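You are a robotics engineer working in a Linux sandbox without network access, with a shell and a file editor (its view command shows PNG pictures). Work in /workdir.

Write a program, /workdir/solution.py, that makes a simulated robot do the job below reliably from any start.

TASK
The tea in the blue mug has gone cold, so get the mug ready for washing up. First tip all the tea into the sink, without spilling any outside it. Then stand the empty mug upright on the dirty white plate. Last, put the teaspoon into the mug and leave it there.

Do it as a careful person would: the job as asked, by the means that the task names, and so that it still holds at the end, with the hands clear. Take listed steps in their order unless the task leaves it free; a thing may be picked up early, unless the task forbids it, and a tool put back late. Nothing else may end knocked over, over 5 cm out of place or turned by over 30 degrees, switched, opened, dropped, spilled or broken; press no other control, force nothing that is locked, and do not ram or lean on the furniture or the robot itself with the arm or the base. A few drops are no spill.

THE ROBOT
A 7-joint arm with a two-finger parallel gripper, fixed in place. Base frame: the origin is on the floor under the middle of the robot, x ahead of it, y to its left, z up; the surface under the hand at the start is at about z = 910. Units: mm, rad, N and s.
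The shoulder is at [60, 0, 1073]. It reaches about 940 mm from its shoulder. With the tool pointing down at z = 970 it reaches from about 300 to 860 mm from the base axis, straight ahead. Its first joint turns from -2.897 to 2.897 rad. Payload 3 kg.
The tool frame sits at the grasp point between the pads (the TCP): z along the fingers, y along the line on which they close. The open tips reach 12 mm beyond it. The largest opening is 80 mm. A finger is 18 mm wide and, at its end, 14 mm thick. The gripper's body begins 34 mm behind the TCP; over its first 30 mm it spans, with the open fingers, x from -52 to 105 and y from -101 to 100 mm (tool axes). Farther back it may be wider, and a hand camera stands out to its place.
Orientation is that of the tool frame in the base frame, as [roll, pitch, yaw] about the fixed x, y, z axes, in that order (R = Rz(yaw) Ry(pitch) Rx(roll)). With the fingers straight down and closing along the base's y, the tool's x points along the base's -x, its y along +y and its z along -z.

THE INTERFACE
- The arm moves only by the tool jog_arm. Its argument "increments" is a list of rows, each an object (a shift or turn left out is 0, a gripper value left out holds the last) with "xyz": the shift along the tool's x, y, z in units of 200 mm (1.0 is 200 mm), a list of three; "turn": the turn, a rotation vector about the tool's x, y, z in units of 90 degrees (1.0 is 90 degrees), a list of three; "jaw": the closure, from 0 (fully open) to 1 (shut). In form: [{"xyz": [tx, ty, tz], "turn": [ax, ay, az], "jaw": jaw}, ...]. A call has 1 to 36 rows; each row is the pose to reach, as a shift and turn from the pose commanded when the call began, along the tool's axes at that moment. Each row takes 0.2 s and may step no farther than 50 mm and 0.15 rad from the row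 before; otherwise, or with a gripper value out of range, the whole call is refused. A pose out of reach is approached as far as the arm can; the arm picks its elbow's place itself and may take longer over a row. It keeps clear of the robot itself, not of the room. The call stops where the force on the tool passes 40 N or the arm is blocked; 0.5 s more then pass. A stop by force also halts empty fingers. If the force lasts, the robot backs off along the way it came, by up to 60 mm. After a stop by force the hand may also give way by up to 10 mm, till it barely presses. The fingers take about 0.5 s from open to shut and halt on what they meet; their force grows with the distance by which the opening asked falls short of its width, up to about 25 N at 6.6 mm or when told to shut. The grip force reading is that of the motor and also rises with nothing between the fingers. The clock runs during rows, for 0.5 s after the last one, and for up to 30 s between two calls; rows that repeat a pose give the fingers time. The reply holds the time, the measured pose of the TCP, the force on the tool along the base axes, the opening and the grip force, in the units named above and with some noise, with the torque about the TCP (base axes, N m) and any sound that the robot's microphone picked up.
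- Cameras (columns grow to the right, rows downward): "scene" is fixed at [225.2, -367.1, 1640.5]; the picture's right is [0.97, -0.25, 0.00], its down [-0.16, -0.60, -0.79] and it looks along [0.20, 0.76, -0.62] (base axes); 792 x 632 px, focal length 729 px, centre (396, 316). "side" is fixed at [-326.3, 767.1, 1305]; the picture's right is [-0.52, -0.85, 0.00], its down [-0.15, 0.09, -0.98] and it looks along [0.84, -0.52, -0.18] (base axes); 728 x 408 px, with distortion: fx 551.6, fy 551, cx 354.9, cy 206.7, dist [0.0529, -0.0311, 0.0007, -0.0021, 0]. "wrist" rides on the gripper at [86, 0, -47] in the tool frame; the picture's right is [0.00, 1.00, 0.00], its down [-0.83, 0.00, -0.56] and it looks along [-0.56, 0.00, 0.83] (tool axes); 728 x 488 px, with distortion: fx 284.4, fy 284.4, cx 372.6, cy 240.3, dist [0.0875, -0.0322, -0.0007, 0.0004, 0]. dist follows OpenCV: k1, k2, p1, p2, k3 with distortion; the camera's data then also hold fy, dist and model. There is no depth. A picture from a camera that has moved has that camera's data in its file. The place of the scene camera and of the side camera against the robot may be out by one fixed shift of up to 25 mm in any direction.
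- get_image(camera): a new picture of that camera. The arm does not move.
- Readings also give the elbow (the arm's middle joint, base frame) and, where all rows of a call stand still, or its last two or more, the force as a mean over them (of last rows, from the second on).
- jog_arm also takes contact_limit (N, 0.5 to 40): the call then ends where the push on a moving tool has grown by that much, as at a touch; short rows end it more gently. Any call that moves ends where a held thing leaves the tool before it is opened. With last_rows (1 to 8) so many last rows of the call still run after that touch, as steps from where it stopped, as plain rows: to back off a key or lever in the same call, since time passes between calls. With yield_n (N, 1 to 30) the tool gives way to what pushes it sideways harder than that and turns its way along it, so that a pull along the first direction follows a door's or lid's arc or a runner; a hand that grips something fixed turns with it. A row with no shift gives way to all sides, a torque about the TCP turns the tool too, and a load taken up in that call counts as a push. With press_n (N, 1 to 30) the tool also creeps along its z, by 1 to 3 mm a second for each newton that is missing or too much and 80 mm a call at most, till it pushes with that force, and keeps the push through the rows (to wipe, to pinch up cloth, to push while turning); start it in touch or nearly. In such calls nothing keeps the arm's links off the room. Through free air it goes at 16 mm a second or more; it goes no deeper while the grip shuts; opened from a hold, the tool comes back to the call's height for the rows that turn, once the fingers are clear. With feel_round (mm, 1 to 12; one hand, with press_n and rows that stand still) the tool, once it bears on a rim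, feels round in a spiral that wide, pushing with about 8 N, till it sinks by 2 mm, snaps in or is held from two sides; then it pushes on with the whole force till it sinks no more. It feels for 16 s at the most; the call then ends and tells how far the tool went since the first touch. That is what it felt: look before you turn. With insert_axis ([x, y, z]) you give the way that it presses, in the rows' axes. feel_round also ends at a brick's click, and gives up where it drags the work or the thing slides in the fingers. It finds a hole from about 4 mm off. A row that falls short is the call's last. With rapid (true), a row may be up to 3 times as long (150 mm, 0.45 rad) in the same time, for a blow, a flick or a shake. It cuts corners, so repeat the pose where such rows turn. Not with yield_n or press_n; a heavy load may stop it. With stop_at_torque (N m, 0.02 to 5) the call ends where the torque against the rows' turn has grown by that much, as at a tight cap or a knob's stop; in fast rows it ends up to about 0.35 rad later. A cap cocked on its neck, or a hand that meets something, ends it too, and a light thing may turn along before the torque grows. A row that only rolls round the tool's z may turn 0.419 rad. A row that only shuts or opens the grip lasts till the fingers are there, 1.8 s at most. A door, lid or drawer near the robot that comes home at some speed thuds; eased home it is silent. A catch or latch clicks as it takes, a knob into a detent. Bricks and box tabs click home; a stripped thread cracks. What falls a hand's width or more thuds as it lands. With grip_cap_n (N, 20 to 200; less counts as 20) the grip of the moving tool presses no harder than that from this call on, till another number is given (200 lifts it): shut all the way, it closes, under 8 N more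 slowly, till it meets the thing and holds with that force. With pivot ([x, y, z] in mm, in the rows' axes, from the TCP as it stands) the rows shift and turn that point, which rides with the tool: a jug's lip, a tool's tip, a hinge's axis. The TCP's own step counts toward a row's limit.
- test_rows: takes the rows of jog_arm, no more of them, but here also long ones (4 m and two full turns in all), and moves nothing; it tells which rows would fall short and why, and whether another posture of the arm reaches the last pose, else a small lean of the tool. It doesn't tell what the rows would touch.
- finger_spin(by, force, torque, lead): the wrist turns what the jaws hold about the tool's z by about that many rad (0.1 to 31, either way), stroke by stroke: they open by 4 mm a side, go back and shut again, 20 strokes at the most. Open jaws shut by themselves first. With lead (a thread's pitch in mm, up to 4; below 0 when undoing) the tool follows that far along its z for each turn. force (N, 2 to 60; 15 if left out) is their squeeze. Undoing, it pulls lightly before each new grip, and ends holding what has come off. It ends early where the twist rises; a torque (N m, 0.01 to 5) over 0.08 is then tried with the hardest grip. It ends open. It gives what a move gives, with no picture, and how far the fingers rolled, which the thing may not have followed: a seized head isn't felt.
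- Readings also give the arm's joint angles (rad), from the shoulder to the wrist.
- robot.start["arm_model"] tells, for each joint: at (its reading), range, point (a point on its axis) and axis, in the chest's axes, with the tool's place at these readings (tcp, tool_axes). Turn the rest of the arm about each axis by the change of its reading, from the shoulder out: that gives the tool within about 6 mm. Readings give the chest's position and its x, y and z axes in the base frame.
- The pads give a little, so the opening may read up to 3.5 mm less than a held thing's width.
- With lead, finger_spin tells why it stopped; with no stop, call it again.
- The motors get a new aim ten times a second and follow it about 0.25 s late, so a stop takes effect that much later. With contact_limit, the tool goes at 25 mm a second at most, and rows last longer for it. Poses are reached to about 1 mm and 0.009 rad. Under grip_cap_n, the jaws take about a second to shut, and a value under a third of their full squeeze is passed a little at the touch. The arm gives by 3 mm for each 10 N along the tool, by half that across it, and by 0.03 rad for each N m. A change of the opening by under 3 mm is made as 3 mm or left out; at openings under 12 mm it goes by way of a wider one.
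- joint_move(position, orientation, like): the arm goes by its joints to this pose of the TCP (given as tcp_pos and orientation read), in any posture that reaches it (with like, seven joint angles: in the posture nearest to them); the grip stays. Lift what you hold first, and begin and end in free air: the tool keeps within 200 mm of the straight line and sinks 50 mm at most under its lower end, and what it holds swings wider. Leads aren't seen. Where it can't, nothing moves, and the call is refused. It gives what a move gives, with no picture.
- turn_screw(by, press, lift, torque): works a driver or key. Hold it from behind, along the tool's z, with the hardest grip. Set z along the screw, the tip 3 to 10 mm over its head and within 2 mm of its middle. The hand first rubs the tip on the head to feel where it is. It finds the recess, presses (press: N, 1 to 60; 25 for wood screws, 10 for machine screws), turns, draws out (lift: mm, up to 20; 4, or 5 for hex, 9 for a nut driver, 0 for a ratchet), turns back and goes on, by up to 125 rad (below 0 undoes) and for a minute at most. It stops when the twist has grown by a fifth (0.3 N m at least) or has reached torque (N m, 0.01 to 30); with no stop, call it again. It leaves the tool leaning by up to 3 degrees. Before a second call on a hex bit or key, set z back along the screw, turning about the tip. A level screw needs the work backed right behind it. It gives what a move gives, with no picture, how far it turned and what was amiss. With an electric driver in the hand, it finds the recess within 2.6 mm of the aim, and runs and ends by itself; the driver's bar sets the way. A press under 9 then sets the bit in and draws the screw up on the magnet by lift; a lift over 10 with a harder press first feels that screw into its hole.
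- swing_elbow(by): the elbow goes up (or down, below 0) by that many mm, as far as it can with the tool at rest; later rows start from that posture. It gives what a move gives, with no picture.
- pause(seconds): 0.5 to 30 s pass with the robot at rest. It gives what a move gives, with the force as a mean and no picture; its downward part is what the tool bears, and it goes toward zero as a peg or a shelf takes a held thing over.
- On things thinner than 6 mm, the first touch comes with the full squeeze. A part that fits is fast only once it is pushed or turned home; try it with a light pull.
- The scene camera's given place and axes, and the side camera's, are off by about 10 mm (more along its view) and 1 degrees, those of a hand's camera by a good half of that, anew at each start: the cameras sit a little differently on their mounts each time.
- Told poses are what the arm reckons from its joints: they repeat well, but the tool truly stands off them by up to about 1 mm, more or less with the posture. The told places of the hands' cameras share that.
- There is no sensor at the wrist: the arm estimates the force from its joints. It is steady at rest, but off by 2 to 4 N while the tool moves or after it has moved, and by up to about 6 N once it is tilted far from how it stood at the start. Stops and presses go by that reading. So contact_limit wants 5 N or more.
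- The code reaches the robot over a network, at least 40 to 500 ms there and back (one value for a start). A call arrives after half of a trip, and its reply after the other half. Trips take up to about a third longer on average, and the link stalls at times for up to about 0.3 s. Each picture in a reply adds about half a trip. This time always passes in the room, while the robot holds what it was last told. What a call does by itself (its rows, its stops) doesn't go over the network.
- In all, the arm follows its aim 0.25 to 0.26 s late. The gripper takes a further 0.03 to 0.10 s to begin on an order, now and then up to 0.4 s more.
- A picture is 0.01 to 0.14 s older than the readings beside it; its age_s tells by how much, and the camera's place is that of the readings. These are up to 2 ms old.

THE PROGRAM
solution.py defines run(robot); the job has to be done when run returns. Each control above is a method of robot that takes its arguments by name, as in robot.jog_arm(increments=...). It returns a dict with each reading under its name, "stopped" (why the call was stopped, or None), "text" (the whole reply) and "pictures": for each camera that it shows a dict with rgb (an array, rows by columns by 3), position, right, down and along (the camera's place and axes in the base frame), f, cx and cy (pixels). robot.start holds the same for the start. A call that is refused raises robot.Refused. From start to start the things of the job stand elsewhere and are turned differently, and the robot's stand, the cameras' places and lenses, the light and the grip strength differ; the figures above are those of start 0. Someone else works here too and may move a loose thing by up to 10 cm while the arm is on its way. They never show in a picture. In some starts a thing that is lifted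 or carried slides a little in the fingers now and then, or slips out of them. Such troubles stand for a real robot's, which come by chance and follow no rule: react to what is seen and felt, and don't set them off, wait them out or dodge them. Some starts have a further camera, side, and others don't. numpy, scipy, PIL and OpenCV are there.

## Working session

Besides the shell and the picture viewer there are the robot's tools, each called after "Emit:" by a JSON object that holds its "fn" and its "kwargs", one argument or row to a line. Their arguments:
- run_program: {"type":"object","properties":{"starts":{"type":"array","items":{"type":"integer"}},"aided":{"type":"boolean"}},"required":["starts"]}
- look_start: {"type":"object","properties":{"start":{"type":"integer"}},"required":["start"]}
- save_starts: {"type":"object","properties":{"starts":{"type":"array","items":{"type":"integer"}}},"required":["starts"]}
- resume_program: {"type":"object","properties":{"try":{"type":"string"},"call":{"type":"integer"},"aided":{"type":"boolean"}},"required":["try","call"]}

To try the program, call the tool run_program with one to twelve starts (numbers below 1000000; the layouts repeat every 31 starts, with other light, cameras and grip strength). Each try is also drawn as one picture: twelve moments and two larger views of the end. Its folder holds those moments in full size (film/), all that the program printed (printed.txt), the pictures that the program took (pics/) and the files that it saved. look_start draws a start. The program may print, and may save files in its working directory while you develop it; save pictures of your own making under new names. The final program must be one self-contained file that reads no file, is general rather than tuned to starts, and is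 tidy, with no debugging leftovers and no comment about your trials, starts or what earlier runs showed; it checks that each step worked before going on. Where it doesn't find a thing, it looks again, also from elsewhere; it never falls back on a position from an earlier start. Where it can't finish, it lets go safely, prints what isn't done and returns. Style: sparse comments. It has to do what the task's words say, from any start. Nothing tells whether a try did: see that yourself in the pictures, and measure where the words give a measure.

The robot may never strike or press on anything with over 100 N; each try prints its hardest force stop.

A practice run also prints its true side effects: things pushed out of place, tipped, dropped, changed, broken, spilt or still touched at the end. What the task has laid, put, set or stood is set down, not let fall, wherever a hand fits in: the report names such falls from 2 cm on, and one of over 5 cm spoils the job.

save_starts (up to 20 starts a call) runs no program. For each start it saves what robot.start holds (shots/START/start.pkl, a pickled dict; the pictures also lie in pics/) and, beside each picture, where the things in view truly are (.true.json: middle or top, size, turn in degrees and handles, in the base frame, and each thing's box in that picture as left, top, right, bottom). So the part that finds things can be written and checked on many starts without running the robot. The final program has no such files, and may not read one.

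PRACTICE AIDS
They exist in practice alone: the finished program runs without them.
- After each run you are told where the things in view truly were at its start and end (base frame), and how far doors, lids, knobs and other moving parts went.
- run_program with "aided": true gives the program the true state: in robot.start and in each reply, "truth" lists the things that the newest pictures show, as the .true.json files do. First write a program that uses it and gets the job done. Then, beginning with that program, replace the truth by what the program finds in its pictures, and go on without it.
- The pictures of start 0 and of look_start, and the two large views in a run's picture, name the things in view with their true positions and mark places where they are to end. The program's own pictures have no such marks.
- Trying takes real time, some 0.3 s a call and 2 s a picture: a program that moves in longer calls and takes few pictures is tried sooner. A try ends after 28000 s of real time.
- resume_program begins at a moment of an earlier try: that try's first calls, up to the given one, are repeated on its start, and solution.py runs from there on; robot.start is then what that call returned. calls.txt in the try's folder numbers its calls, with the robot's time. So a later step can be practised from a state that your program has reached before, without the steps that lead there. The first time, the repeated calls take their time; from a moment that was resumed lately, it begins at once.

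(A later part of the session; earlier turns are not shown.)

```bash
cd /workdir && cat src/a_head.py src/b_room.py src/c_arm.py
```

```text
"""Tip the tea into the sink, stand the mug on the plate, put the teaspoon into the mug."""
import copy
import itertools
import math
from collections import namedtuple

import cv2
import numpy as np
from scipy import ndimage
from scipy.optimize import least_squares
from scipy.spatial import cKDTree
from scipy.spatial.transform import Rotation

DEG = math.pi / 180
UP = np.array([0.0, 0.0, 1.0])
COUNTER = 910.0

# Sizes of the things, in mm.
MUG_RADIUS, MUG_HEIGHT, MUG_WALL, MUG_FLOOR = 39.0, 95.0, 4.5, 8.0
MUG_EAR = np.array([[50, 85], [62, 81], [70, 72], [73, 60], [70, 48], [62, 37], [51, 29]], float)
PLATE_RADIUS, PLATE_HEIGHT, PLATE_FLOOR = 99.0, 20.0, 6.0
SPOON_LENGTH = 140.0
# From the handle's end: distance, half width and height as it lies.
SPOON_SHAPE = np.array([[0, 1, 3], [4, 4.2, 3], [20, 4.4, 2], [40, 3.9, 5.5], [60, 3.1, 9], [80, 2.1, 12.5], [93, 2.2, 12],
                        [96, 3.2, 10], [98, 6.3, 10], [101, 9.4, 10], [107, 13, 9], [116, 14.3, 9], [125, 13.2, 8],
                        [133, 9.6, 8], [138, 5.8, 8], [141, 2, 8]])

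# The fitted kitchen, from the middle of the sink: x to the right, y to the back, z above the counter.
BASIN = (-214, -190, 214, 187)
FLANGE = (-251, -223, 251, 282)
FRONT_EDGE, BACK_WALL, SIDE_WALL = -318, 308, 900
COUNTER_BOXES = np.array([
    [[-2000, FRONT_EDGE, -900], [BASIN[0], BACK_WALL, 2]],
    [[BASIN[2], FRONT_EDGE, -900], [SIDE_WALL, BACK_WALL, 0]],
    [[FLANGE[0], FRONT_EDGE, -900], [FLANGE[2], BASIN[1], 4]],
    [[FLANGE[0], BASIN[3], -900], [FLANGE[2], BACK_WALL, 4]],
    [[BASIN[0], BASIN[1], -900], [BASIN[2], BASIN[3], -150]]], float)
WALL_BOXES = np.array([
    [[-2000, BACK_WALL, -900], [2000, 900, 2000]],
    [[SIDE_WALL, -2000, -900], [2000, 900, 2000]],
    [[265, -35, 470], [SIDE_WALL, BACK_WALL, 1500]]], float)
PIPES = [
    (27, [[0, 218, 0], [0, 218, 280]]),
    (18, [[0, 218, 280], [0, 195, 338], [0, 135, 360], [0, 72, 338], [0, 45, 280], [0, 37, 225]]),
    (16, [[0, 220, 60], [58, 222, 60], [66, 224, 160]]),
    (24, [[314, 204, 0], [314, 204, 135]]),
    (9, [[314, 204, 140], [222, 104, 137]])]

# foot: middle of the base; axis: toward the opening; ear: toward the handle.
Mug = namedtuple("Mug", "foot axis ear")
# end: end of the handle; axis: toward the bowl.
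Spoon = namedtuple("Spoon", "end axis")


class Failure(Exception):
    """A step didn't work."""


class Slip(Failure):
    """A held thing moved in the fingers or left them."""


def unit(v):
    return np.asarray(v, float) / (np.linalg.norm(v) + 1e-12)


def heading(angle):
    return np.array([math.cos(angle), math.sin(angle), 0.0])


def bearing(v):
    return math.atan2(v[1], v[0])


def wrap(angle):
    return (angle + math.pi) % (2 * math.pi) - math.pi


def angle_between(a, b):
    return math.acos(np.clip(unit(a) @ unit(b), -1, 1))


def gap(a, b):
    """Distance between two points as seen from above."""
    return math.hypot(a[0] - b[0], a[1] - b[1])


def at_height(point, z):
    return np.array([point[0], point[1], z], float)


def turned(rotvec):
    return Rotation.from_rotvec(np.asarray(rotvec, float)).as_matrix()


def rotvec_of(matrix):
    return Rotation.from_matrix(matrix).as_rotvec()


def swing(a, b):
    """Shortest rotation vector that takes direction a to direction b."""
    return unit(np.cross(a, b)) * angle_between(a, b)


def pointing_down(yaw, pitch=0.0):
    """Tool axes with x at this yaw and the fingers pitched from straight down toward x."""
    c, s = math.cos(yaw), math.sin(yaw)
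    return np.array([[c, s, 0], [s, -c, 0], [0, 0, -1.0]]) @ turned([0, pitch, 0])


def grid(*ranges):
    return np.stack(np.meshgrid(*ranges, indexing="ij"), -1).astype(float)


# ---------------------------------------------------------------- room

def box_distance(points, boxes):
    excess = np.maximum(boxes[:, 0] - points[:, None], points[:, None] - boxes[:, 1])
    return (np.linalg.norm(np.maximum(excess, 0), axis=2) + np.minimum(excess.max(2), 0)).min(1)


def line_distance(points, corners):
    a, step = corners[:-1], np.diff(corners, axis=0)
    offset = points[:, None] - a
    along = np.clip((offset * step).sum(2) / (step * step).sum(1), 0, 1)
    return np.linalg.norm(offset - along[..., None] * step, axis=2).min(1)


def cylinder_distance(points, foot, axis, radius, height):
    along = (points - foot) @ axis
    side = np.linalg.norm(points - foot - along[:, None] * axis, axis=1) - radius
    end = np.maximum(-along, along - height)
    return np.hypot(np.maximum(side, 0), np.maximum(end, 0)) + np.minimum(np.maximum(side, end), 0)


def ear_points(mug):
    return mug.foot + MUG_EAR[:, :1] * mug.ear + MUG_EAR[:, 1:] * mug.axis


class Room:
    """The kitchen in the robot's frame, with the things last seen standing in it."""

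    def __init__(self, x, y, yaw):
        self.origin, self.yaw = np.array([x, y, COUNTER]), yaw
        self.axes = turned([0, 0, yaw])
        self.mug = self.plate = self.spoon = None
        self.set_clutter([])

    def set_clutter(self, things):
        self.clutter = things
        self.clutter_tree = cKDTree(np.vstack(things)) if things else None

    def local(self, points):
        return (np.asarray(points, float) - self.origin) @ self.axes

    def world(self, points):
        return np.asarray(points, float) @ self.axes.T + self.origin

    def on_counter(self, points, margin=0.0):
        x, y = np.moveaxis(self.local(points)[..., :2], -1, 0)
        basin = (x > BASIN[0] - margin) & (x < BASIN[2] + margin) & (y > BASIN[1] - margin)
        return (y > FRONT_EDGE + margin) & (y < BACK_WALL - margin) & (x < SIDE_WALL - margin) & ~basin

    def on_bare_counter(self, points, margin):
        """On the counter, and off the sink's raised flange."""
        x, y = np.moveaxis(self.local(points)[..., :2], -1, 0)
        return self.on_counter(points, margin) & ((x > FLANGE[2] + margin) | (y < FLANGE[1] - margin))

    def distance(self, points, ignore=()):
        local = self.local(points)
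        found = [box_distance(local, WALL_BOXES)]
        found += [line_distance(local, np.array(pipe, float)) - radius for radius, pipe in PIPES]
        if "counter" not in ignore:
            found.append(box_distance(local, COUNTER_BOXES))
        if self.clutter and "clutter" not in ignore:
            found.append(self.clutter_tree.query(points, distance_upper_bound=150)[0] - 2)
        if self.mug is not None and "mug" not in ignore:
            found.append(cylinder_distance(points, self.mug.foot, self.mug.axis, MUG_RADIUS, MUG_HEIGHT))
            found.append(line_distance(points, ear_points(self.mug)) - 8)
        if self.plate is not None and "plate" not in ignore:
            found.append(cylinder_distance(points, self.plate, UP, PLATE_RADIUS, PLATE_HEIGHT))
        if self.spoon is not None and "spoon" not in ignore:
            found.append(line_distance(points, self.spoon.end + np.outer([0, SPOON_LENGTH], self.spoon.axis)) - 9)
        return np.min(found, axis=0)


# ---------------------------------------------------------------- arm

def balls(radius, points):
    points = np.reshape(points, (-1, 3))
    return np.c_[points, np.full(len(points), radius)]


HAND_BALLS = np.vstack([
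    balls(11, grid([-12, 12], np.linspace(-91, 91, 13), [-46])),
    balls(13, grid([-17, 17], np.linspace(-89, 89, 11), [-70, -100])),
    balls(10, grid([-43], [-16, 0, 16], [-46, -66, -86])),
    balls(8, [[40, 0, -86], [55, 0, -78], [70, 0, -70]]),
    balls(23, [[93, 0, -57]]),
    balls(28, [[25, -58, -128]]),
    balls(48, [[0, 0, -135], [0, 0, -170]]),
    balls(54, [[0, 0, -207], [0, 0, -245]])])
# Along the forearm and along the wrist's pitch axis, from the wrist; then the radius.
FOREARM_BALLS = np.array([[0, 0, 56], [0, 75, 55], [-60, 85, 45], [-120, 75, 45], [-200, 25, 62], [-290, 0, 64]], float)


def finger_balls(opening):
    side = np.array([[7, 5, 8], [7, -6, 8], [12, -17, 9], [17, -28, 10]], float)
    return np.array([[x, sign * (opening / 2 + y), z, radius]
                     for y, z, radius in side for sign in (-1, 1) for x in (-3, 3)])


def mug_balls(mug):
    across = np.cross(mug.axis, mug.ear)
    ring = [33 * (math.cos(a) * mug.ear + math.sin(a) * across) for a in np.arange(12) * 30 * DEG]
    wall = [mug.foot + r + h * mug.axis for r in ring for h in (7, 34, 61, 88)]
    return np.vstack([balls(7, wall), balls(8, ear_points(mug))])


def spoon_balls(spoon):
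    return np.vstack([balls(6, spoon.end + np.outer(np.arange(5, 95, 12), spoon.axis)),
                      balls(13, spoon.end + np.outer([105, 116, 127], spoon.axis))])


def yaw_and_lean(axes):
    lean = swing(-UP, axes[:, 2])
    return bearing((turned(-lean) @ axes)[:, 0]), lean


def straight(start, goal, laps=0):
    """A leg maps 0..1 to a pose (position, axes); this one goes straight, with laps extra full turns."""
    (yaw0, lean0), (yaw1, lean1) = yaw_and_lean(start[1]), yaw_and_lean(goal[1])
    spin = wrap(yaw1 - yaw0) + 2 * math.pi * laps
    return lambda u: (start[0] + u * (goal[0] - start[0]),
                      turned(lean0 + u * (lean1 - lean0)) @ pointing_down(yaw0 + u * spin))


def shifted(pose, by):
    return pose[0] + by, pose[1]


def steps_needed(leg, step, turn):
    poses = [leg(u) for u in np.linspace(0, 1, 9)]
    return 8 * max(max(np.linalg.norm(b[0] - a[0]) / step, np.linalg.norm(rotvec_of(a[1].T @ b[1])) / turn)
                   for a, b in zip(poses, poses[1:]))


class Chain:
    """The arm's kinematics, from the model that the robot gives."""

    def __init__(self, start):
        model, chest = start["arm_model"], np.array(start["chest position"])
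        self.zero = np.array(model["at"])
        self.low, self.high = np.array(model["range"]).T
        self.points = np.array(model["point"]) + chest
        self.axes = np.array([unit(a) for a in model["axis"]])
        self.tcp = np.array(model["tcp"]) + chest
        self.tool = Rotation.from_matrix(np.array(model["tool_axes"]).T).as_matrix()

    def forward(self, joints):
        turns = turned(self.axes * (joints - self.zero)[:, None])
        total, shift = np.eye(3), np.zeros(3)
        points, axes = np.empty((7, 3)), np.empty((7, 3))
        for i in range(7):
            points[i], axes[i] = total @ self.points[i] + shift, total @ self.axes[i]
            total = total @ turns[i]
            shift = points[i] - total @ self.points[i]
        return total @ self.tcp + shift, total @ self.tool, points, axes

    def follow(self, joints, pose):
        """Joints nearest to the given ones that reach the pose well inside their ranges, or None."""
        for _ in range(10):
            tcp, tool, points, axes = self.forward(joints)
            error = np.r_[(pose[0] - tcp) / 300, rotvec_of(pose[1] @ tool.T)]
            if np.abs(error).max() < 2e-3:
                return joints
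            free = np.ones(7)
            jacobian = np.vstack([np.cross(axes, tcp - points).T / 300, axes.T])
            for _ in range(3):
                part = jacobian * free
                step = part.T @ np.linalg.solve(part @ part.T + 1e-3 * np.eye(6), error)
                stuck = ((joints + step > self.high - 0.06) & (step > 0)) | ((joints + step < self.low + 0.06) & (step < 0))
                if not stuck.any():
                    break
                free[stuck] = 0
            joints = joints + step * ~stuck * min(1, 0.25 / (np.abs(step).max() + 1e-9))
        return None

    def forearm_balls(self, joints):
        _, _, points, axes = self.forward(joints)
        return np.c_[points[5] + FOREARM_BALLS[:, :2] @ axes[4:6], FOREARM_BALLS[:, 2]]


Plan = namedtuple("Plan", "legs pose joints clearance")


class Arm:
    def __init__(self, robot):
        self.robot, self.chain = robot, Chain(robot.start)
        self.room = None
        self.load = np.empty((0, 4))
        self.read(robot.start)

    def read(self, reply):
        self.reply = reply
        self.tcp = np.array(reply["tcp_pos"], float)
        self.axes = Rotation.from_euler("xyz", reply["orientation"]).as_matrix()
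        self.joints = np.array(reply["joint angles"], float)
        self.width = reply["width"]

    @property
    def pose(self):
        return self.tcp, self.axes

    def here(self):
        return Plan([], self.pose, self.joints, math.inf)

    def clearance(self, poses, touch=(), opening=None, load=None):
        """Least room round the hand at these poses; fingers and load may meet what touch names."""
        tips = np.vstack([finger_balls(self.width if opening is None else opening), self.load if load is None else load])
        least = math.inf
        for shape, ignore in ((HAND_BALLS, ()), (tips, touch)):
            centres = np.vstack([tcp + shape[:, :3] @ axes.T for tcp, axes in poses])
            least = min(least, (self.room.distance(centres, ignore) - np.tile(shape[:, 3], len(poses))).min())
        return least

    def extend(self, plan, leg, **shape):
        """The plan with one more leg, or None where the joints can't follow it."""
        if plan is None:
            return None
        poses = [leg(u) for u in np.linspace(0, 1, 2 + int(steps_needed(leg, 22, 0.13)))]
        joints, links = plan.joints, []
        for pose in poses[1:]:
            joints = self.chain.follow(joints, pose)
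            if joints is None:
                return None
            links.append(self.chain.forearm_balls(joints))
        links = np.vstack(links)
        clearance = min(plan.clearance, self.clearance(poses[1:], **shape),
                        (self.room.distance(links[:, :3]) - links[:, 3]).min())
        return Plan(plan.legs + [leg], poses[-1], joints, clearance)

    def direct(self, plan, goal, **shape):
        return plan and self.extend(plan, straight(plan.pose, goal), **shape)

    def wrist_roll(self, pose):
        """Roughly the last joint's angle, from the middle of its range, after the shorter turn to this pose."""
        spin = wrap(yaw_and_lean(pose[1])[0] - yaw_and_lean(self.axes)[0])
        return self.joints[6] - (self.chain.low[6] + self.chain.high[6]) / 2 + wrap(bearing(pose[0]) - bearing(self.tcp)) - spin

    def effort(self, pose):
        """A cost for turning the wrist to this pose, high near the ends of its range."""
        roll = wrap(self.wrist_roll(pose))
        return 0.25 * abs(roll - self.wrist_roll(self.pose)) + 3 * max(abs(roll) - 2.2, 0)

    def route(self, goal, enough=18.0, **shape):
        """A way through free air to the goal: straight if that is clear, else higher or round the front."""
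        start = self.here()
        first, last = start.pose, goal
        ends = [self.clearance([pose], **shape) for pose in (first, last)]
        if ends[1] < 3:
            return None
        enough = min(enough, min(ends) - 1)
        roll = self.wrist_roll(last)
        laps = [n for n in sorted((0, -1, 1), key=lambda n: abs(roll - 2 * math.pi * n)) if abs(roll - 2 * math.pi * n) < 4.2]
        best = None
        for corners, n in itertools.product(self.detours(first, last), laps):
            legs, pose = [], first
            for point, turns in corners:
                after = (point, last[1] if turns else pose[1])
                legs.append(straight(pose, after, n if turns else 0))
                pose = after
            plan = start
            for leg in legs:
                plan = self.extend(plan, leg, **shape)
            if plan is not None and plan.clearance >= enough:
                return plan
            if plan is not None and (best is None or plan.clearance > best.clearance):
                best = plan
        return best if best is not None and best.clearance >= min(enough, 6) else None

    def detours(self, first, last):
        """Corner points of possible routes; the flag marks the leg on which the hand turns."""
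        a, b = first[0], last[0]
        yield [(b, True)]
        top = max(a[2], b[2])
        for z in (top, top + 18, top + 45, top + 110):
            corners = [(at_height(a, z), False), (at_height(b, z), True), (b, False)]
            yield [c for c, before in zip(corners, [a] + [c[0] for c in corners]) if c[1] or np.linalg.norm(c[0] - before) > 1]
        for height in (160, 230):
            open_air = self.room.world([np.clip(self.room.local((a + b) / 2)[0], 150, 480), -170, height])
            yield [(open_air, True), (b, False)]
            yield [(open_air, False), (b, True)]
            if max(a[2], b[2]) < open_air[2]:
                yield [(at_height(a, open_air[2]), False), (open_air, False), (open_air, True),
                       (at_height(b, open_air[2]), False), (b, False)]

    def rows(self, poses):
        return [{"xyz": (self.axes.T @ (tcp - self.tcp) / 200).tolist(),
                 "turn": (rotvec_of(self.axes.T @ axes) / (math.pi / 2)).tolist()} for tcp, axes in poses]

    def move(self, legs, step=42.0, turn=0.13, **options):
        """Run the legs with gentle starts and stops; False if the arm was stopped or fell short."""
        for leg in legs:
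            rows = steps_needed(leg, step, turn) * math.pi / 2
            calls = 1 + int(rows / 36)
            eased = (1 - np.cos(np.linspace(0, math.pi, 2 + int(rows / calls))[1:])) / 2
            for call in range(calls):
                poses = [leg((call + u) / calls) for u in eased]
                lag = self.tcp - leg(call / calls)[0], rotvec_of(self.axes @ leg(call / calls)[1].T)
                poses = [(tcp + (1 - u) * lag[0], turned((1 - u) * lag[1]) @ axes) for (tcp, axes), u in zip(poses, eased)]
                self.read(self.robot.jog_arm(increments=self.rows(poses), **options))
                if self.reply["stopped"] or np.linalg.norm(self.tcp - poses[-1][0]) > 10 \
                        or np.linalg.norm(rotvec_of(self.axes.T @ poses[-1][1])) > 0.08:
                    return False
        return True

    def shift(self, by, **options):
        return self.move([straight(self.pose, shifted(self.pose, by))], **options)

    def grip(self, opening):
        self.read(self.robot.jog_arm(increments=[{"jaw": 1 - opening / 80}] * 4))

    def wait(self, seconds):
        self.read(self.robot.pause(seconds=seconds))
```

```bash
cd /workdir && cat src/i_job.py | sed -n 1,380p
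```

```text
# ---------------------------------------------------------------- the job

# Where the hand stops to look round: place in the kitchen, the way it looks and its pitch.
LOOKOUTS = [(170, -220, 300, 115, 0), (170, -90, 250, 20, 0), (380, -210, 290, 100, -5), (570, -240, 270, 65, -10)]
# Where the lip is kept over the basin, and the way that the tea runs.
POURS = [(100, -90, 205), (100, -110, 190), (70, -110, 190), (100, -70, 220), (90, -90, 175)]
CAMERA = np.array([86.0, 0.0, -47.0])
GRIP_DEPTH, MUG_OPENING, CARRY_HEIGHT, FULL_TILT, SPOON_LEAN = 29.0, 36.0, 25.0, 105 * DEG, 20 * DEG
TRIES = 30

# A pose to go to, poses to follow in straight lines from there, and what the caller wants to know of it.
Option = namedtuple("Option", "cost poses detail", defaults=[None])
Sighting = namedtuple("Sighting", "spoon score")
SpoonGrip = namedtuple("SpoonGrip", "along pitch opening")


def mug_hulls(mug):
    ring = np.array([mug.ear * math.cos(a) + np.cross(mug.axis, mug.ear) * math.sin(a) for a in np.arange(16) * math.pi / 8])
    body = np.vstack([mug.foot + (MUG_RADIUS + 2) * ring + level * mug.axis for level in np.linspace(0, MUG_HEIGHT, 5)])
    return [body, (ear_points(mug)[:, None] + 9 * ring).reshape(-1, 3)]


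def spoon_point(spoon, along):
    return spoon.end + along * spoon.axis


def spoon_hulls(spoon):
    corners = np.vstack([np.eye(3), -np.eye(3)])
    return [np.vstack([spoon_point(spoon, along) + radius * corners for along in ends]) for radius, ends in ((6, (0, 100)), (16, (108, 128)))]


def spoon_line(spoon):
    return spoon_point(spoon, np.linspace(0, SPOON_LENGTH, 8)[:, None]) + 8 * UP


def spoon_pose(spoon, grip):
    """The tool's pose for this grip on a lying spoon, with the fingertips on what it lies on."""
    pitch = grip.pitch * DEG
    return (spoon_point(spoon, grip.along) + UP * (12 * math.cos(pitch) + 9 * math.sin(pitch)),
            pointing_down(bearing(spoon.axis), pitch))


class Job:
    def __init__(self, robot):
        self.robot, self.arm = robot, Arm(robot)
        self.random = np.random.default_rng(0)
        self.mount = np.zeros(6)
        self.snags = self.pours = 0
        self.mug_views, self.missed = [], []
        self.held = self.gripped = self.first_seen = self.along = None
        self.surveyed = self.emptied = self.on_plate = self.spoon_in = self.mug_doubted = False

    @property
    def room(self):
        return self.arm.room

    def work(self):
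        if self.room is None:
            self.find_kitchen()
        if not self.surveyed:
            self.survey()
        if self.room.mug is None or self.room.plate is None:
            self.search()
        if not self.on_plate:
            self.take_mug()
            if not self.emptied:
                self.pour()
            self.stand_mug()
        self.inspect()
        if not self.spoon_in:
            self.take_spoon()
            self.put_in_spoon()
            self.inspect()
        if not self.spoon_in:
            raise Failure("the spoon doesn't show in the mug")
        self.withdraw(self.room.axes @ [0, -60, 80])

    def undone(self):
        steps = [(self.emptied, "the tea is not poured out"), (self.on_plate, "the mug is not on the plate"),
                 (self.spoon_in, "the spoon is not in the mug")]
        return [words for done, words in steps if not done]

    # ---- moving

    def drive(self, legs, **options):
        if not self.arm.move(legs, **options):
            self.check_hold()
            raise Failure(self.arm.reply["stopped"] or "the arm fell short")

    def choose(self, options, what, **shape):
        """The cheapest option that the arm can follow, and the way to it. Snags shuffle the order."""
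        shuffle = 0.3 * min(self.snags, 6)
        for option in sorted(options, key=lambda option: option.cost + shuffle * self.random.random())[:14]:
            rest = plan = self.arm.route(option.poses[0])
            for pose in option.poses[1:]:
                rest = self.arm.direct(rest, pose, **shape)
            if rest and (rest is plan or rest.clearance > min(2, plan.clearance - 1)):
                return option, plan
        raise Failure(f"no clear way to {what}")

    def go(self, pose):
        self.drive(self.choose([Option(0, [pose])], "a lookout")[1].legs)

    def touch_down(self, depth):
        """Lower the hand till it meets something; how far it went, or None if it met nothing."""
        top = self.arm.tcp[2]
        self.arm.shift(-depth * UP, step=3, contact_limit=6)
        return top - self.arm.tcp[2] if self.arm.reply["stopped"] else None

    def withdraw(self, by):
        """Move straight away, as far as there is room."""
        arm, touch = self.arm, ("counter", "mug", "plate", "spoon")
        least = min(arm.clearance([arm.pose], touch) - 2, 4)
        for share in (1, 0.7, 0.4, 0.2):
            plan = arm.direct(arm.here(), shifted(arm.pose, share * by), touch=touch)
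            if plan and plan.clearance > least:
                return self.drive(plan.legs, step=18)

    def hold(self, thing):
        self.held = thing
        self.arm.load = np.empty((0, 4)) if thing is None else (mug_balls if isinstance(thing, Mug) else spoon_balls)(thing)

    def holding(self):
        return self.held is not None and self.arm.width > (2.5 if isinstance(self.held, Mug) else 0.6)

    def check_hold(self):
        if self.held and not self.holding():
            raise Slip(f"the {type(self.held).__name__.lower()} left the fingers")

    # ---- looking

    def look(self):
        picture = self.robot.get_image(camera="wrist")["pictures"]["wrist"]
        return View(picture, self.arm.pose, self.arm.width).remount(self.mount)

    def lookout(self, x, y, z, look, pitch):
        return self.room.world([x, y, z]), pointing_down(self.room.yaw + (look + 180) * DEG, pitch * DEG)

    def look_down_on(self, target, heights):
        options = []
        for (k, height), pitch, yaw in itertools.product(enumerate(heights), (25, 5), np.arange(0, 360, 30) * DEG):
            axes = pointing_down(yaw, pitch * DEG)
            pose = target + UP * height + (45 - pitch) * heading(yaw) - axes @ CAMERA, axes
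            if self.arm.clearance([pose]) > 12:
                options.append(Option(self.arm.effort(pose) + 0.6 * k + 0.5 * (pitch < 25), [pose]))
        self.drive(self.choose(options, "a view from above")[1].legs)
        return self.look()

    def overview(self):
        """Fresh pictures of the counter, each time from somewhat other places."""
        views = []
        for lookout in LOOKOUTS[1:]:
            plan = self.arm.route(self.lookout(*(lookout + self.random.uniform(-1, 1, 5) * [60, 30, 20, 30, 5])))
            if plan:
                self.drive(plan.legs)
                views.append(self.look())
        if not views:
            raise Failure("no clear way to a lookout")
        return views

    def unblocked(self, views):
        """The views without the tall things that hide the counter."""
        things = [thing for thing in self.room.clutter if thing[:, 2].max() > COUNTER + 65]
        mug = in_room(self.held, self.arm.pose) if isinstance(self.held, Mug) else self.room.mug
        return [view.without(things + (mug_hulls(mug) if mug else [])) for view in views]

    def find_kitchen(self):
        arm, pictures = self.arm, self.robot.start["pictures"]
        views = [View(pictures["scene"]), View(pictures["wrist"], arm.pose, arm.width)]
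        arm.grip(0)
        for turns in ((0, 120, 240), (0,)):
            guess = guess_room(views)
            for turn in turns:
                arm.room = guess
                plan = arm.route((arm.tcp, pointing_down(bearing(arm.tcp - guess.origin) + turn * DEG)))
                arm.room = None
                if plan:
                    self.drive(plan.legs)
                views.append(self.look())
                room, support = fit_room(views[-1:], guess, 60)
                if support > 0.38:
                    arm.room = room
                    return
        raise Failure("the sink is not found")

    def survey(self):
        """Find the things and what else stands about; the mug also serves to true up the camera."""
        arm, views, triples = self.arm, [], []
        for k, lookout in enumerate(LOOKOUTS):
            self.go(self.lookout(*lookout))
            views.append(self.look())
            if k >= 2:
                middle = arm.pose
                for axis in views[-1].axes[:2]:
                    self.go(shifted(middle, 45 * axis))
                    views.append(self.look())
                triples.append(views[-3:])
        foot, score = search_mug(views, self.counter_places(8))
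        mounts = np.pad([[0, 0, 0], [6, 6, 6], [6, -6, -6], [-6, 6, -6], [-6, -6, 6]], ((0, 0), (0, 3)))
        foot, mount, support = fit_mount(views, foot, mounts)
        if score > 0.3 and support > 0.5:
            self.mount = mount
        for view in views:
            view.remount(self.mount)
        room, support = fit_room(views[:2], self.room, 30)
        if support < 0.35:
            arm.room = None
            raise Failure("the sink is not where it seemed to be")
        arm.room = room
        self.spot_mug(views)
        points = np.vstack([raised_points(view, others, room) for view, *others in triples])
        room.set_clutter(find_clutter(points[points[:, 2] > COUNTER + 45], room))
        self.spot_plate(views)
        if room.mug is None or room.plate is None:
            room.set_clutter([])
            raise Failure("mug or plate is not found")
        room.set_clutter(find_clutter(points, room))
        room.spoon = self.sight_spoon(views[:3] + views[5:6], 0.3)[0].spoon
        self.surveyed = True

    def search(self):
        views = self.overview()
        self.room.mug = self.room.plate = None
        self.spot_mug(views)
        self.spot_plate(views)
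        if self.room.mug is None or self.room.plate is None:
            raise Failure("no upright mug is found" if self.room.mug is None else "the plate is not found")

    def counter_places(self, spacing):
        places = self.room.world(grid(np.arange(BASIN[2], SIDE_WALL, spacing), np.arange(FRONT_EDGE, BACK_WALL, spacing), [0]))
        return places[self.room.on_counter(places, 10)]

    def spot_mug(self, views):
        """Note where the mug stands now; True if that is where it stood."""
        room, before, places = self.room, self.room.mug, self.counter_places(8)
        if before:
            places = places[np.linalg.norm(places - before.foot, axis=1) < 170]
        foot, score = search_mug(views, places)
        fits = []
        for guess in [foot] * int(score > 0.3) + ([before.foot] if before else []):
            raised = room.plate is not None and gap(guess, room.plate) < 65
            fits.append(standing_mug(views, at_height(guess, COUNTER + PLATE_FLOOR * raised)))
        foot, support = max(fits, key=lambda fit: fit[1], default=(None, 0))
        stayed = support > 0.45 and before is not None and gap(foot, before.foot) < 8
        self.mug_views = (self.mug_views if stayed else []) + views
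        room.mug = Mug(foot, UP, find_ear(self.mug_views, foot)) if support > 0.45 else None
        return stayed and angle_between(room.mug.ear, before.ear) < 20 * DEG

    def spot_plate(self, views):
        """Note where the plate lies now, if it shows; True if it does."""
        centre, support = find_plate(self.unblocked(views), self.room, self.room.plate)
        if support > 0.55:
            self.room.plate = centre
        return support > 0.55

    def sight_spoon(self, views, least, near=None):
        """Where the spoon may lie, the likeliest first and None last."""
        found = []
        for spoon, score in find_spoons(self.unblocked(views), self.room, near):
            among_shadows = gap(spoon_point(spoon, 117), self.room.plate) < PLATE_RADIUS + 15
            found.append(Sighting(spoon, score - 0.08 * among_shadows - 0.12 * sum(gap(spoon.end, end) < 20 for end in self.missed)))
        return sorted((one for one in found if one.score > least), key=lambda one: -one.score) + [Sighting(None, 0)]

    def inspect(self):
        """Look into the mug: it has to stand on the plate and be empty. Also notes whether the spoon is in it."""
        room = self.room
        view = self.look_down_on(room.mug.foot, (255, 230, 205))
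        self.spot_mug([view])
        self.on_plate = False
        if room.mug is None:
            raise Failure("the mug is not where it was left")
        if not self.spot_plate([view]):
            room.plate = None
            raise Failure("the plate doesn't show round the mug")
        if gap(room.mug.foot, room.plate) > 30:
            raise Failure("the mug stands off the middle of the plate")
        self.on_plate = True
        spoon, score = leaning_spoon(view, room.mug)
        self.spoon_in = self.along is not None and score > 0.3
        if self.spoon_in:
            room.spoon = spoon
        elif shows_tea(view, room.mug) and self.pours < 2:
            self.emptied = self.on_plate = False
            raise Failure("there is still tea in the mug")

    # ---- the mug

    def mug_grips(self, mug):
        """Grips on the wall, from above, that keep the ear out of the way of fingers, camera and tea."""
        options = []
        for yaw in np.arange(0, 360, 10) * DEG:
            axes = pointing_down(yaw)
            ear = bearing(axes.T @ mug.ear) / DEG % 360
            pose = mug.foot + (MUG_RADIUS - MUG_WALL / 2) * axes[:, 1] + UP * (MUG_HEIGHT - GRIP_DEPTH), axes
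            self.room.mug = None
            room_left = self.arm.clearance([pose, shifted(pose, 60 * UP)])
            self.room.mug = mug
            if room_left > 6 and not (40 < ear < 140 or 190 < ear < 285):
                cost = self.arm.effort(pose) + 0.2 * abs(wrap(self.arm.wrist_roll(pose)) - 1.0) + max(16 - room_left, 0) / 5
                cost += 1.5 * (ear > 325 or ear < 40) + 0.4 * (ear > 190) + 0.3 * (ear < 150 or 180 < ear < 295)
                options.append(Option(cost, [shifted(pose, 62 * UP)], pose))
        return options

    def take_mug(self):
        arm, room = self.arm, self.room
        arm.grip(MUG_OPENING)
        for _ in range(5):
            option, _ = self.choose(self.mug_grips(room.mug), "the mug")
            planned = room.mug
            for rise in (119, 62):
                plan = arm.route(shifted(option.detail, UP * rise + room.mug.foot - planned.foot))
                if plan:
                    self.drive(plan.legs)
                stayed = self.spot_mug([self.look()]) and plan
                if room.mug is None:
                    raise Failure("the mug is not where it was")
                if plan and not stayed:
                    break
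            if stayed:
                break
        else:
            raise Failure("the mug doesn't stay in one place")
        foot, mount, support = fit_mount(self.mug_views, room.mug.foot, [self.mount])
        if support > 0.55:
            self.mount, room.mug = mount, room.mug._replace(foot=foot)
        grip = shifted(option.detail, room.mug.foot - planned.foot)
        self.drive([straight(arm.pose, grip)], step=8, contact_limit=8)
        self.gripped = in_tool(room.mug, arm.pose)
        seen, support = held_mug(self.look(), self.gripped)
        if support < 0.55 or np.linalg.norm(seen.foot - self.gripped.foot) > 16:
            raise Failure("the mug's wall is not between the fingers")
        arm.grip(0)
        if not 3.5 < arm.width < 8.5:
            raise Failure("the fingers didn't close on the mug's wall")
        self.gripped = self.gripped._replace(foot=self.gripped.foot * [1, 0, 1] - [0, MUG_RADIUS - MUG_WALL / 2, 0])
        self.first_seen = held_mug(self.look(), self.gripped)[0]
        self.hold(self.gripped)
        room.mug, self.mug_views = None, []
        self.drive([straight(arm.pose, shifted(arm.pose, UP * CARRY_HEIGHT))], step=10)
        self.check_mug()

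    def follow_mug(self):
        """Note how the mug sits in the fingers now: the picture, and whether it has slid."""
        self.check_hold()
        view = self.look()
        seen, support = held_mug(view, self.gripped)
        slid = support > 0.5 and (seen.foot[2] - self.first_seen.foot[2] > 8 or angle_between(seen.axis, self.first_seen.axis) > 8 * DEG)
        if slid:
            self.hold(seen)
        return view, slid

    def check_mug(self):
        view, slid = self.follow_mug()
        if slid:
            raise Slip("the mug slid in the fingers")
        return view

    def carry_mug(self, plan):
        """Go in short stretches and look at the mug after each; gives the last picture."""
        for leg in plan.legs:
            parts = 1 + int(steps_needed(leg, 120, 1.0))
            for k in range(parts):
                self.drive([lambda u: leg((k + u) / parts)], step=32 if self.emptied else 24, turn=0.1)
                view = self.check_mug()
        return view

    def tilting(self, x, y, way):
        """The tool's pose for each tilt, such that the lip stays low over one spot of the basin."""
        toward, mug = heading(self.room.yaw + way * DEG), self.held
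        side = heading(235 * DEG)
        lip = mug.foot + MUG_HEIGHT * mug.axis + MUG_RADIUS * side
        upright = pointing_down(bearing(toward) + bearing(side))

        def pose(tilt):
            axes = turned(np.cross(UP, toward) * tilt) @ upright
            height = np.interp(tilt / DEG, [0, 30, 60, 80, 105], [MUG_HEIGHT + CARRY_HEIGHT, 85, 50, 55, 95])
            return self.room.world([x, y, height]) - axes @ lip, axes
```

```bash
cd /workdir && cat src/i_job.py | sed -n 380,730p; cat debug.py; cat build.sh
```

```text
        return pose

    def pour(self):
        arm = self.arm
        for spot in POURS:
            pose = self.tilting(*spot)
            plan = arm.route(pose(0))
            whole = plan and arm.extend(plan._replace(clearance=math.inf), lambda u: pose(u * FULL_TILT))
            if whole and whole.clearance > 8:
                break
        else:
            raise Failure("no clear way to the sink")
        self.carry_mug(plan)
        try:
            self.drive([lambda u: pose(u * FULL_TILT)], step=20, turn=0.06)
            arm.wait(2)
            self.follow_mug()
            self.emptied = in_room(self.held, arm.pose).axis[2] < -0.1
            self.pours += self.emptied
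        finally:
            tilt = angle_between(arm.axes[:, 2], -UP)
            arm.move([lambda u: pose((1 - u) * tilt)])
        self.check_mug()
        if not self.emptied:
            raise Failure("the mug wasn't tipped far enough")

    def standing_pose(self, foot, yaw):
        """The tool's pose in which the held mug stands upright on this spot."""
        axes = pointing_down(yaw)
        axes = turned(swing(axes @ self.held.axis, UP)) @ axes
        return foot - axes @ self.held.foot, axes

    def plate_settings(self):
        room, options = self.room, []
        toward_spoon = unit(at_height(spoon_point(room.spoon, 40) - room.plate, 0)) if room.spoon else np.zeros(3)
        for yaw in np.arange(0, 360, 10) * DEG:
            pose = self.standing_pose(room.plate + UP * PLATE_FLOOR, yaw)
            ear = pose[1] @ self.held.ear
            room_left = self.arm.clearance([pose, shifted(pose, 40 * UP)], ("plate", "counter"), MUG_OPENING)
            if room_left > 5:
                cost = self.arm.effort(pose) + max(20 - room_left, 0) / 5
                cost += 1.5 * max(ear @ toward_spoon, 0) + 1.5 * max(-ear @ unit(at_height(room.plate, 0)), 0)
                options.append(Option(cost, [shifted(pose, 28 * UP)]))
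        return options

    def spot_plate_under_mug(self, view):
        """Look for the plate past the held mug, also from higher up and further aside."""
        arm, start, views = self.arm, self.arm.pose, self.unblocked([view])
        for x, y in ((50, -70), (-60, -70), (70, 20)):
            if self.spot_plate(views):
                return True
            aside = shifted(start, start[1] @ [x, y, -25])
            plan = self.room.on_counter(in_room(self.held, aside).foot, MUG_RADIUS) and arm.route(aside)
            if plan:
                views += self.unblocked([self.carry_mug(plan)])
        return self.spot_plate(views)

    def stand_mug(self):
        arm, room, doubted = self.arm, self.room, False
        for _ in range(5):
            plate = room.plate
            option, plan = self.choose(self.plate_settings(), "the plate")
            if not self.spot_plate_under_mug(self.carry_mug(plan)):
                spot = max(self.free_places(MUG_RADIUS + 10, plate)[:200], key=lambda place: gap(place, plate))
                self.rest_mug(spot)
                room.plate = None
                raise Failure("the plate is not where it was")
            if gap(room.plate, plate) > 8 or gap(arm.tcp, option.poses[0][0]) > 8:
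                continue
            self.drive([straight(arm.pose, shifted(option.poses[0], room.plate - plate - 10 * UP))], step=10)
            lowered = self.touch_down(28)
            if lowered and (abs(lowered - 18) < 5 or doubted):
                return self.release_mug()
            doubted = True
            self.drive([straight(arm.pose, option.poses[0])], step=10)
            self.check_mug()
        raise Failure("the mug doesn't come to stand on the plate")

    def release_mug(self):
        mug = in_room(self.held, self.arm.pose)
        self.room.mug = Mug(mug.foot, UP, unit(at_height(mug.ear, 0)))
        self.arm.grip(MUG_OPENING)
        self.hold(None)
        self.withdraw(62 * UP)
        self.spot_mug([self.look()])
        self.room.mug = self.room.mug or mug

    def free_places(self, radius, near):
        """Bare spots of the counter, the nearest first."""
        room, places = self.room, self.counter_places(20)
        places = places[room.on_bare_counter(places, radius) & (room.distance(places + 8 * UP, ("counter",)) > radius + 8)]
        return places[np.argsort(np.linalg.norm(places - near, axis=1))]

    def rest_mug(self, near):
        """Stand the held mug on a bare spot where it can be gripped anew."""
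        arm, options = self.arm, []
        self.withdraw(UP * max(COUNTER + CARRY_HEIGHT - in_room(self.held, arm.pose).foot[2], 12))
        yaw = yaw_and_lean(arm.axes)[0]
        for place, turn in itertools.product(self.free_places(MUG_RADIUS + 6, near)[:60], (0, 0.6, -0.6)):
            pose = self.standing_pose(place, yaw + turn)
            if arm.clearance([pose, (at_height(pose[0], COUNTER + MUG_HEIGHT - GRIP_DEPTH), pose[1])], ("counter",)) > 12:
                options.append(Option(gap(place, near) / 50 + abs(turn), [shifted(pose, UP * CARRY_HEIGHT)]))
        self.drive(self.choose(options, "a bare spot")[1].legs, step=24, turn=0.1)
        if self.touch_down(CARRY_HEIGHT + 20) is None or not self.holding():
            raise Failure("the mug doesn't come to stand on the counter")
        self.release_mug()

    # ---- the spoon

    def find_spoon(self):
        """Look closely where the spoon was, then wherever an overview suggests."""
        room, best = self.room, Sighting(None, 0)

        def guesses():
            yield room.spoon
            yield from (one.spoon for one in self.sight_spoon(self.overview(), 0.18))

        for guess in filter(None, guesses()):
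            middle = at_height(spoon_point(guess, 70), COUNTER)
            seen = self.sight_spoon([self.look_down_on(middle, (240, 205, 170))], 0.28, middle)[0]
            best = max(best, seen, key=lambda one: one.score)
            if best.score > 0.38:
                break
        room.spoon = best.spoon
        if room.spoon is None:
            raise Failure("the spoon is not found")

    def spoon_grips(self, spoon):
        """Grips on the handle, with the hand leaning back and the bowl before the camera."""
        arm, options = self.arm, []
        for grip in map(SpoonGrip._make, itertools.product((42, 34, 26, 50), (40, 50, 25, 12), (32, 22))):
            pose = spoon_pose(spoon, grip)
            room_left = arm.clearance([pose, shifted(pose, 32 * UP)], ("counter", "spoon"), grip.opening)
            if room_left > 6 and self.room.on_bare_counter(pose[0], grip.opening / 2 + 14):
                cost = abs(grip.along - 42) / 16 + abs(grip.pitch - 40) / 25 + 0.8 * (grip.opening < 30) + max(14 - room_left, 0) / 3
                options.append(Option(cost + arm.effort(pose), [shifted(pose, 32 * UP), pose], grip))
        return options

    def drags(self, spoon):
        """Shifts that bring the spoon into the open, each with its cost, the best first."""
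        room, line, found = self.room, spoon_line(spoon), []
        loose = ("counter", "spoon", "plate")
        for way, length in itertools.product(np.arange(0, 360, 20) * DEG, (60, 90, 120)):
            by = length * heading(way)
            swept = np.vstack([line + share * by for share in (0.25, 0.5, 0.75)])
            if all(room.distance(swept, ignore).min() > min(room.distance(line, ignore).min(), 12) - 2 for ignore in (loose, loose[:2])) \
                    and room.on_counter(line + by, 45).all():
                grips = [spoon_pose(Spoon(spoon.end + by, spoon.axis), SpoonGrip(42, pitch, 32)) for pitch in (40, 20)]
                free = min(max(self.arm.clearance([pose], loose[:2], 32) for pose in grips), 14,
                           room.distance(line + by, loose[:2]).min() - 15, 14 * room.on_bare_counter(grips[0][0], 36))
                found.append((length / 60 - free / 4, by))
        return sorted(found, key=lambda pair: pair[0])

    def draw_out_spoon(self):
        """Press the shut fingertips on the spoon, best in its bowl, and draw it to where it can be gripped."""
        arm, room, options = self.arm, self.room, []
        arm.grip(0)
        drags = self.drags(room.spoon)[:3]
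        for along, pitch, yaw in itertools.product((114, 70), (0, 20, 35, 50), np.arange(0, 360, 20) * DEG):
            axes = pointing_down(yaw, pitch * DEG)
            pose = spoon_point(room.spoon, along) + 10 * UP - axes @ [-9 * bool(pitch), 0, 12], axes
            room_left = arm.clearance([pose, shifted(pose, 35 * UP)], ("counter", "spoon"))
            for cost, by in drags if room_left > 0 else []:
                cost += arm.effort(pose) + max(14 - room_left, 0) / 3 + 1.5 * (along < 100) + pitch / 50
                options.append(Option(cost, [shifted(pose, 35 * UP), pose, shifted(pose, by)], by))
        option, plan = self.choose(options, "the spoon", touch=("counter", "spoon"))
        self.drive(plan.legs)
        self.missed.append(room.spoon.end)
        lowered = self.touch_down(43)
        if lowered is not None and lowered < 42:
            arm.shift(option.detail, step=6, press_n=6)
            room.spoon = room.spoon._replace(end=room.spoon.end + option.detail)

    def close_in_on_spoon(self):
        """Bring the open fingers over the spoon, looking on the way; the grip, or None if it lies elsewhere now."""
        arm, room, planned = self.arm, self.room, self.room.spoon
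        arm.grip(22)
        try:
            grip = self.choose(self.spoon_grips(planned), "the spoon", touch=("counter", "spoon"))[0].detail
        except Failure:
            return self.draw_out_spoon()
        arm.grip(grip.opening)
        for rise in (90, 32):
            plan = arm.route(shifted(spoon_pose(room.spoon, grip), rise * UP))
            if plan:
                self.drive(plan.legs)
                seen = self.sight_spoon([self.look()], 0.26, spoon_point(planned, 70))[0].spoon
                if seen is None:
                    self.missed.append(planned.end)
                    return None
                room.spoon = seen
                if gap(seen.end, planned.end) > 14 or angle_between(seen.axis, planned.axis) > 8 * DEG:
                    return None
        return plan and grip

    def take_spoon(self):
        arm, room = self.arm, self.room
        for _ in range(4):
            self.find_spoon()
            grip = self.close_in_on_spoon()
            if grip:
                break
            self.withdraw(60 * UP)
        else:
            raise Failure("the spoon can't be gripped where it lies")
        self.drive([straight(arm.pose, shifted(spoon_pose(room.spoon, grip), 18 * UP))], step=10)
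        lowered = self.touch_down(26)
        if lowered is None or lowered < 11:
            raise Failure("the fingers didn't reach the counter beside the spoon")
        arm.shift(UP)
        arm.grip(0)
        if not 0.6 < arm.width < 10:
            self.missed.append(room.spoon.end)
            raise Failure("the fingers didn't close on the spoon's handle")
        axis = unit(at_height(arm.axes[:, 0], 0))
        level = COUNTER + np.interp(grip.along, SPOON_SHAPE[:, 0], SPOON_SHAPE[:, 2])
        self.gripped, self.along = in_tool(Spoon(at_height(arm.tcp - grip.along * axis, level), axis), arm.pose), grip.along
        self.hold(self.gripped)
        room.spoon, self.missed = None, []
        self.withdraw(40 * UP)
        self.follow_spoon(self.look())
        self.hang_spoon()

    def hanging_pose(self, tip, yaw):
        """The tool's pose in which the held spoon hangs bowl down, with its tip at this point."""
        axes = pointing_down(yaw, bearing(self.held.axis[::2]) + SPOON_LEAN - math.pi / 2)
        return tip - axes @ spoon_point(self.held, SPOON_LENGTH), axes

    def hang_spoon(self):
        """Turn the bowl down where there is room for it, before the spoon is carried anywhere."""
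        arm = self.arm
        for height, back in itertools.product((30, 75, 120), (0, 40)):
            yaw = yaw_and_lean(arm.axes)[0]
            plan = arm.direct(arm.here(), self.hanging_pose(at_height(arm.tcp + (35 - back) * heading(yaw), COUNTER + height), yaw))
            if plan and plan.clearance > 10:
                return self.drive(plan.legs)

    def follow_spoon(self, view):
        """Note how the spoon sits in the fingers now; True if its tip is about where it was."""
        self.check_hold()
        seen, score = held_spoon(view, self.gripped, self.along)
        if score < 0.2 or np.linalg.norm(spoon_point(seen, SPOON_LENGTH) - spoon_point(self.held, SPOON_LENGTH)) < 8:
            return True
        self.hold(seen)
        return False

    def insertions(self):
        """Poses with the spoon's tip over the mug's opening and at its floor."""
        arm, mug, options = self.arm, self.room.mug, []
        for yaw in np.arange(0, 360, 15) * DEG:
            top = self.hanging_pose(mug.foot + UP * (MUG_HEIGHT + 25), yaw)
            low = self.hanging_pose(mug.foot + 12 * heading(yaw) + UP * (MUG_FLOOR + 4), yaw)
            room_left = arm.clearance([top, low], ("mug", "plate", "counter"))
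            if room_left > 4:
                options.append(Option(abs(wrap(yaw - bearing(-mug.foot))) + max(12 - room_left, 0) / 5, [top, low]))
        return options

    def put_in_spoon(self):
        arm, room, mug = self.arm, self.room, self.room.mug
        for _ in range(5):
            option, plan = self.choose(self.insertions(), "the mug's opening", touch=("mug", "plate", "counter"))
            self.drive(plan.legs, step=36)
            view = self.look()
            if self.follow_spoon(view):
                break
        else:
            raise Failure("the spoon doesn't keep still in the fingers")
        match = rim_match(view.without(spoon_hulls(in_room(self.held, arm.pose))), mug)
        if match is not None and match < 0.12 and not self.mug_doubted:
            self.mug_doubted = True
            raise Failure("the mug doesn't show where it was left")
        top, low = option.poses
        arm.move([straight(arm.pose, low)], step=8, contact_limit=7)
        self.check_hold()
        if arm.tcp[2] > low[0][2] + 30:
            self.withdraw(top[0] - arm.tcp)
            raise Failure("the spoon didn't go down into the mug")
        spoon = in_room(self.held, arm.pose)
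        arm.grip(22)
        self.hold(None)
        self.withdraw(-60 * arm.axes[:, 2])
        room.spoon = Spoon(mug.foot + 55 * unit(at_height(-spoon.axis, 0)) + 135 * UP, spoon.axis)

    def lay_spoon(self):
        """Lay the held spoon on a bare spot."""
        arm, room, options = self.arm, self.room, []
        grip = SpoonGrip(self.along, np.clip(bearing(self.held.axis[::2]) / DEG, 0, 55), 24)
        for place, yaw in itertools.product(self.free_places(15, arm.tcp)[:200:3], np.arange(0, 360, 30) * DEG):
            spoon = Spoon(place - 70 * heading(yaw), heading(yaw))
            line, pose = spoon_line(spoon), spoon_pose(spoon, grip)
            free = room.distance(line, ("counter",)).min()
            if free > 15 and room.on_counter(line, 30).all() and arm.clearance([pose], ("counter",), 24, np.empty((0, 4))) > 10:
                cost = gap(place, arm.tcp) / 100 + arm.effort(pose) + max(40 - free, 0) / 10
                options.append(Option(cost, [shifted(pose, 45 * UP)], spoon))
        option, plan = self.choose(options, "a bare spot")
        self.drive(plan.legs, step=30)
        if self.touch_down(55) is None:
            raise Failure("the spoon doesn't come to lie on the counter")
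        arm.shift(UP)
        arm.grip(24)
        self.hold(None)
        room.spoon = option.detail
        self.withdraw(60 * UP)

    # ---- after a setback

    def free_hand(self):
        """Set down what is held, or note where it fell, and lift the empty hand."""
        arm, room = self.arm, self.room
        if room is None:
            return
        if self.holding():
            return self.rest_mug(in_room(self.held, arm.pose).foot) if isinstance(self.held, Mug) else self.lay_spoon()
        lost = self.held and in_room(self.held, arm.pose)
        self.hold(None)
        if arm.width > 0.6 and arm.reply["gripper_force"] > 10:
            arm.grip(min(arm.width + 28, 80))
        if arm.tcp[2] < COUNTER + 130:
            self.withdraw(UP * (COUNTER + 135 - arm.tcp[2]))
        if isinstance(lost, Mug) and room.on_counter(lost.foot):
            room.mug = Mug(at_height(lost.foot, COUNTER), UP, unit(at_height(lost.ear, 0)))
        if isinstance(lost, Spoon):
            room.spoon = Spoon(at_height(lost.end, COUNTER), unit(at_height(lost.axis, 0)))


def run(robot):
    job = Job(robot)
    for _ in range(TRIES):
        try:
            job.free_hand()
            job.work()
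            return
        except (Failure, robot.Refused) as trouble:
            print(f"Setback: {trouble}")
            job.snags += not isinstance(trouble, Slip)
    try:
        job.free_hand()
    except (Failure, robot.Refused) as trouble:
        print(f"The hand could not be freed: {trouble}")
    print("Not done: " + "; ".join(job.undone()))


import pickle, time, sys
np.set_printoptions(precision=1, suppress=True)
LOG = []
_look = Job.look
def look(self):
    r = self.robot.get_image(camera="wrist")
    f = sys._getframe(1); tag = f.f_code.co_name + '<' + f.f_back.f_code.co_name
    LOG.append(dict(tag=tag, cam='wrist', tool=self.arm.pose, width=self.arm.width, truth=r.get('truth'), clock=self.arm.reply['clock'],
                    mount=self.mount, held=self.held, gripped=self.gripped, along=self.along, joints=self.arm.joints,
                    room=self.room and (self.room.origin, self.room.yaw, self.room.mug and tuple(self.room.mug), self.room.plate, self.room.spoon and tuple(self.room.spoon))))
    for k in ('held', 'gripped'):
        LOG[-1][k] = LOG[-1][k] and tuple(LOG[-1][k])
    pickle.dump(LOG, open('log.pkl', 'wb'))
    if self.surveyed and not hasattr(self, 'saved'):
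        self.saved = pickle.dump(self.room.clutter, open('clutter.pkl', 'wb'))
    return View(r["pictures"]["wrist"], self.arm.pose, self.arm.width).remount(self.mount)
Job.look = look
TRACE = open('trace.txt', 'w')
def say(*a): print(len(LOG), *a, file=TRACE, flush=True)
def trace(name, fmt):
    f = globals()[name]
    def g(*a, **k):
        r = f(*a, **k); say('   ', name, fmt(r, a)); return r
    globals()[name] = g
trace('fit_room', lambda r, a: f'{r[0].origin} {r[1]:.2f}')
trace('fit_mount', lambda r, a: f'{r[0]} {r[1]} {r[2]:.2f}')
trace('standing_mug', lambda r, a: f'{r[0]} {r[1]:.2f}')
trace('find_plate', lambda r, a: f'{r[0]} {r[1]:.2f}')
trace('find_spoons', lambda r, a: ' '.join(f'{s.end + 70 * s.axis} {bearing(s.axis) / DEG:.0f} {c:.2f};' for s, c in r[:2]))
trace('held_mug', lambda r, a: f'{r[0].foot - a[1].foot} {r[0].axis[:2] / DEG} {r[1]:.2f} w{a[0].opening}')
trace('held_spoon', lambda r, a: f'{spoon_point(r[0], 140) - spoon_point(a[1], 140)} {r[1]:.2f} w{a[0].opening}')
trace('rim_match', lambda r, a: f'{r}')
trace('leaning_spoon', lambda r, a: f'{r[1]:.2f}')
def method(name, fmt=None):
    f = getattr(Job, name)
    def g(self, *a, **k):
        t = time.time()
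        if not fmt: say(name, 't', self.arm.reply['clock'])
        try:
            r = f(self, *a, **k)
        except Failure as e:
            say(' FAIL in', name, e, 'tcp', self.room and self.room.local(self.arm.tcp), 'w', self.arm.width); raise
        if fmt: say('  ', name, fmt(self, r, a), '%.0fs' % (time.time() - t))
        return r
    setattr(Job, name, g)
for n in 'survey search take_mug pour stand_mug inspect take_spoon find_spoon put_in_spoon lay_spoon draw_out_spoon rest_mug free_hand overview'.split(): method(n)
method('choose', lambda s, r, a: f'{a[1]} n={len(a[0])} cost {r[0].cost:.1f} legs {len(r[1].legs)} clear {r[1].clearance:.0f} ' + (str(r[0].detail) if isinstance(r[0].detail, SpoonGrip) else ''))
method('touch_down', lambda s, r, a: f'{r} z {s.arm.tcp[2]}')
_job_init = Job.__init__
def job_init(self, robot):
    if 'arm_model' in robot.start:
        pickle.dump({k: robot.start[k] for k in ('arm_model', 'chest position')}, open('model.pkl', 'wb'))
    elif 'STATE' in globals():
        pickle.dump(STATE['model'], open('model.pkl', 'wb'))
    _job_init(self, robot)
Job.__init__ = job_init
_move = Arm.move
def move(self, legs, **k):
    ok = _move(self, legs, **k)
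    if not ok and ('40 N' in str(self.reply['stopped']) or not ('contact_limit' in k and self.reply['stopped'])):
        say('   SHORT', k, 'goal', legs[-1](1)[0], 'tcp', self.tcp, self.joints.round(2).tolist(), '|', ' / '.join(l for l in self.reply['text'].split('\n') if ':' not in l[:16] or 'stop' in l or 'short' in l)[:400])
    return ok
Arm.move = move
#!/bin/bash
cd /workdir; if [ "$1" = final ]; then cat src/*.py > solution.py; else cat src/*.py debug.py > solution.py; fi; python -c "import ast;ast.parse(open('solution.py').read())"
```

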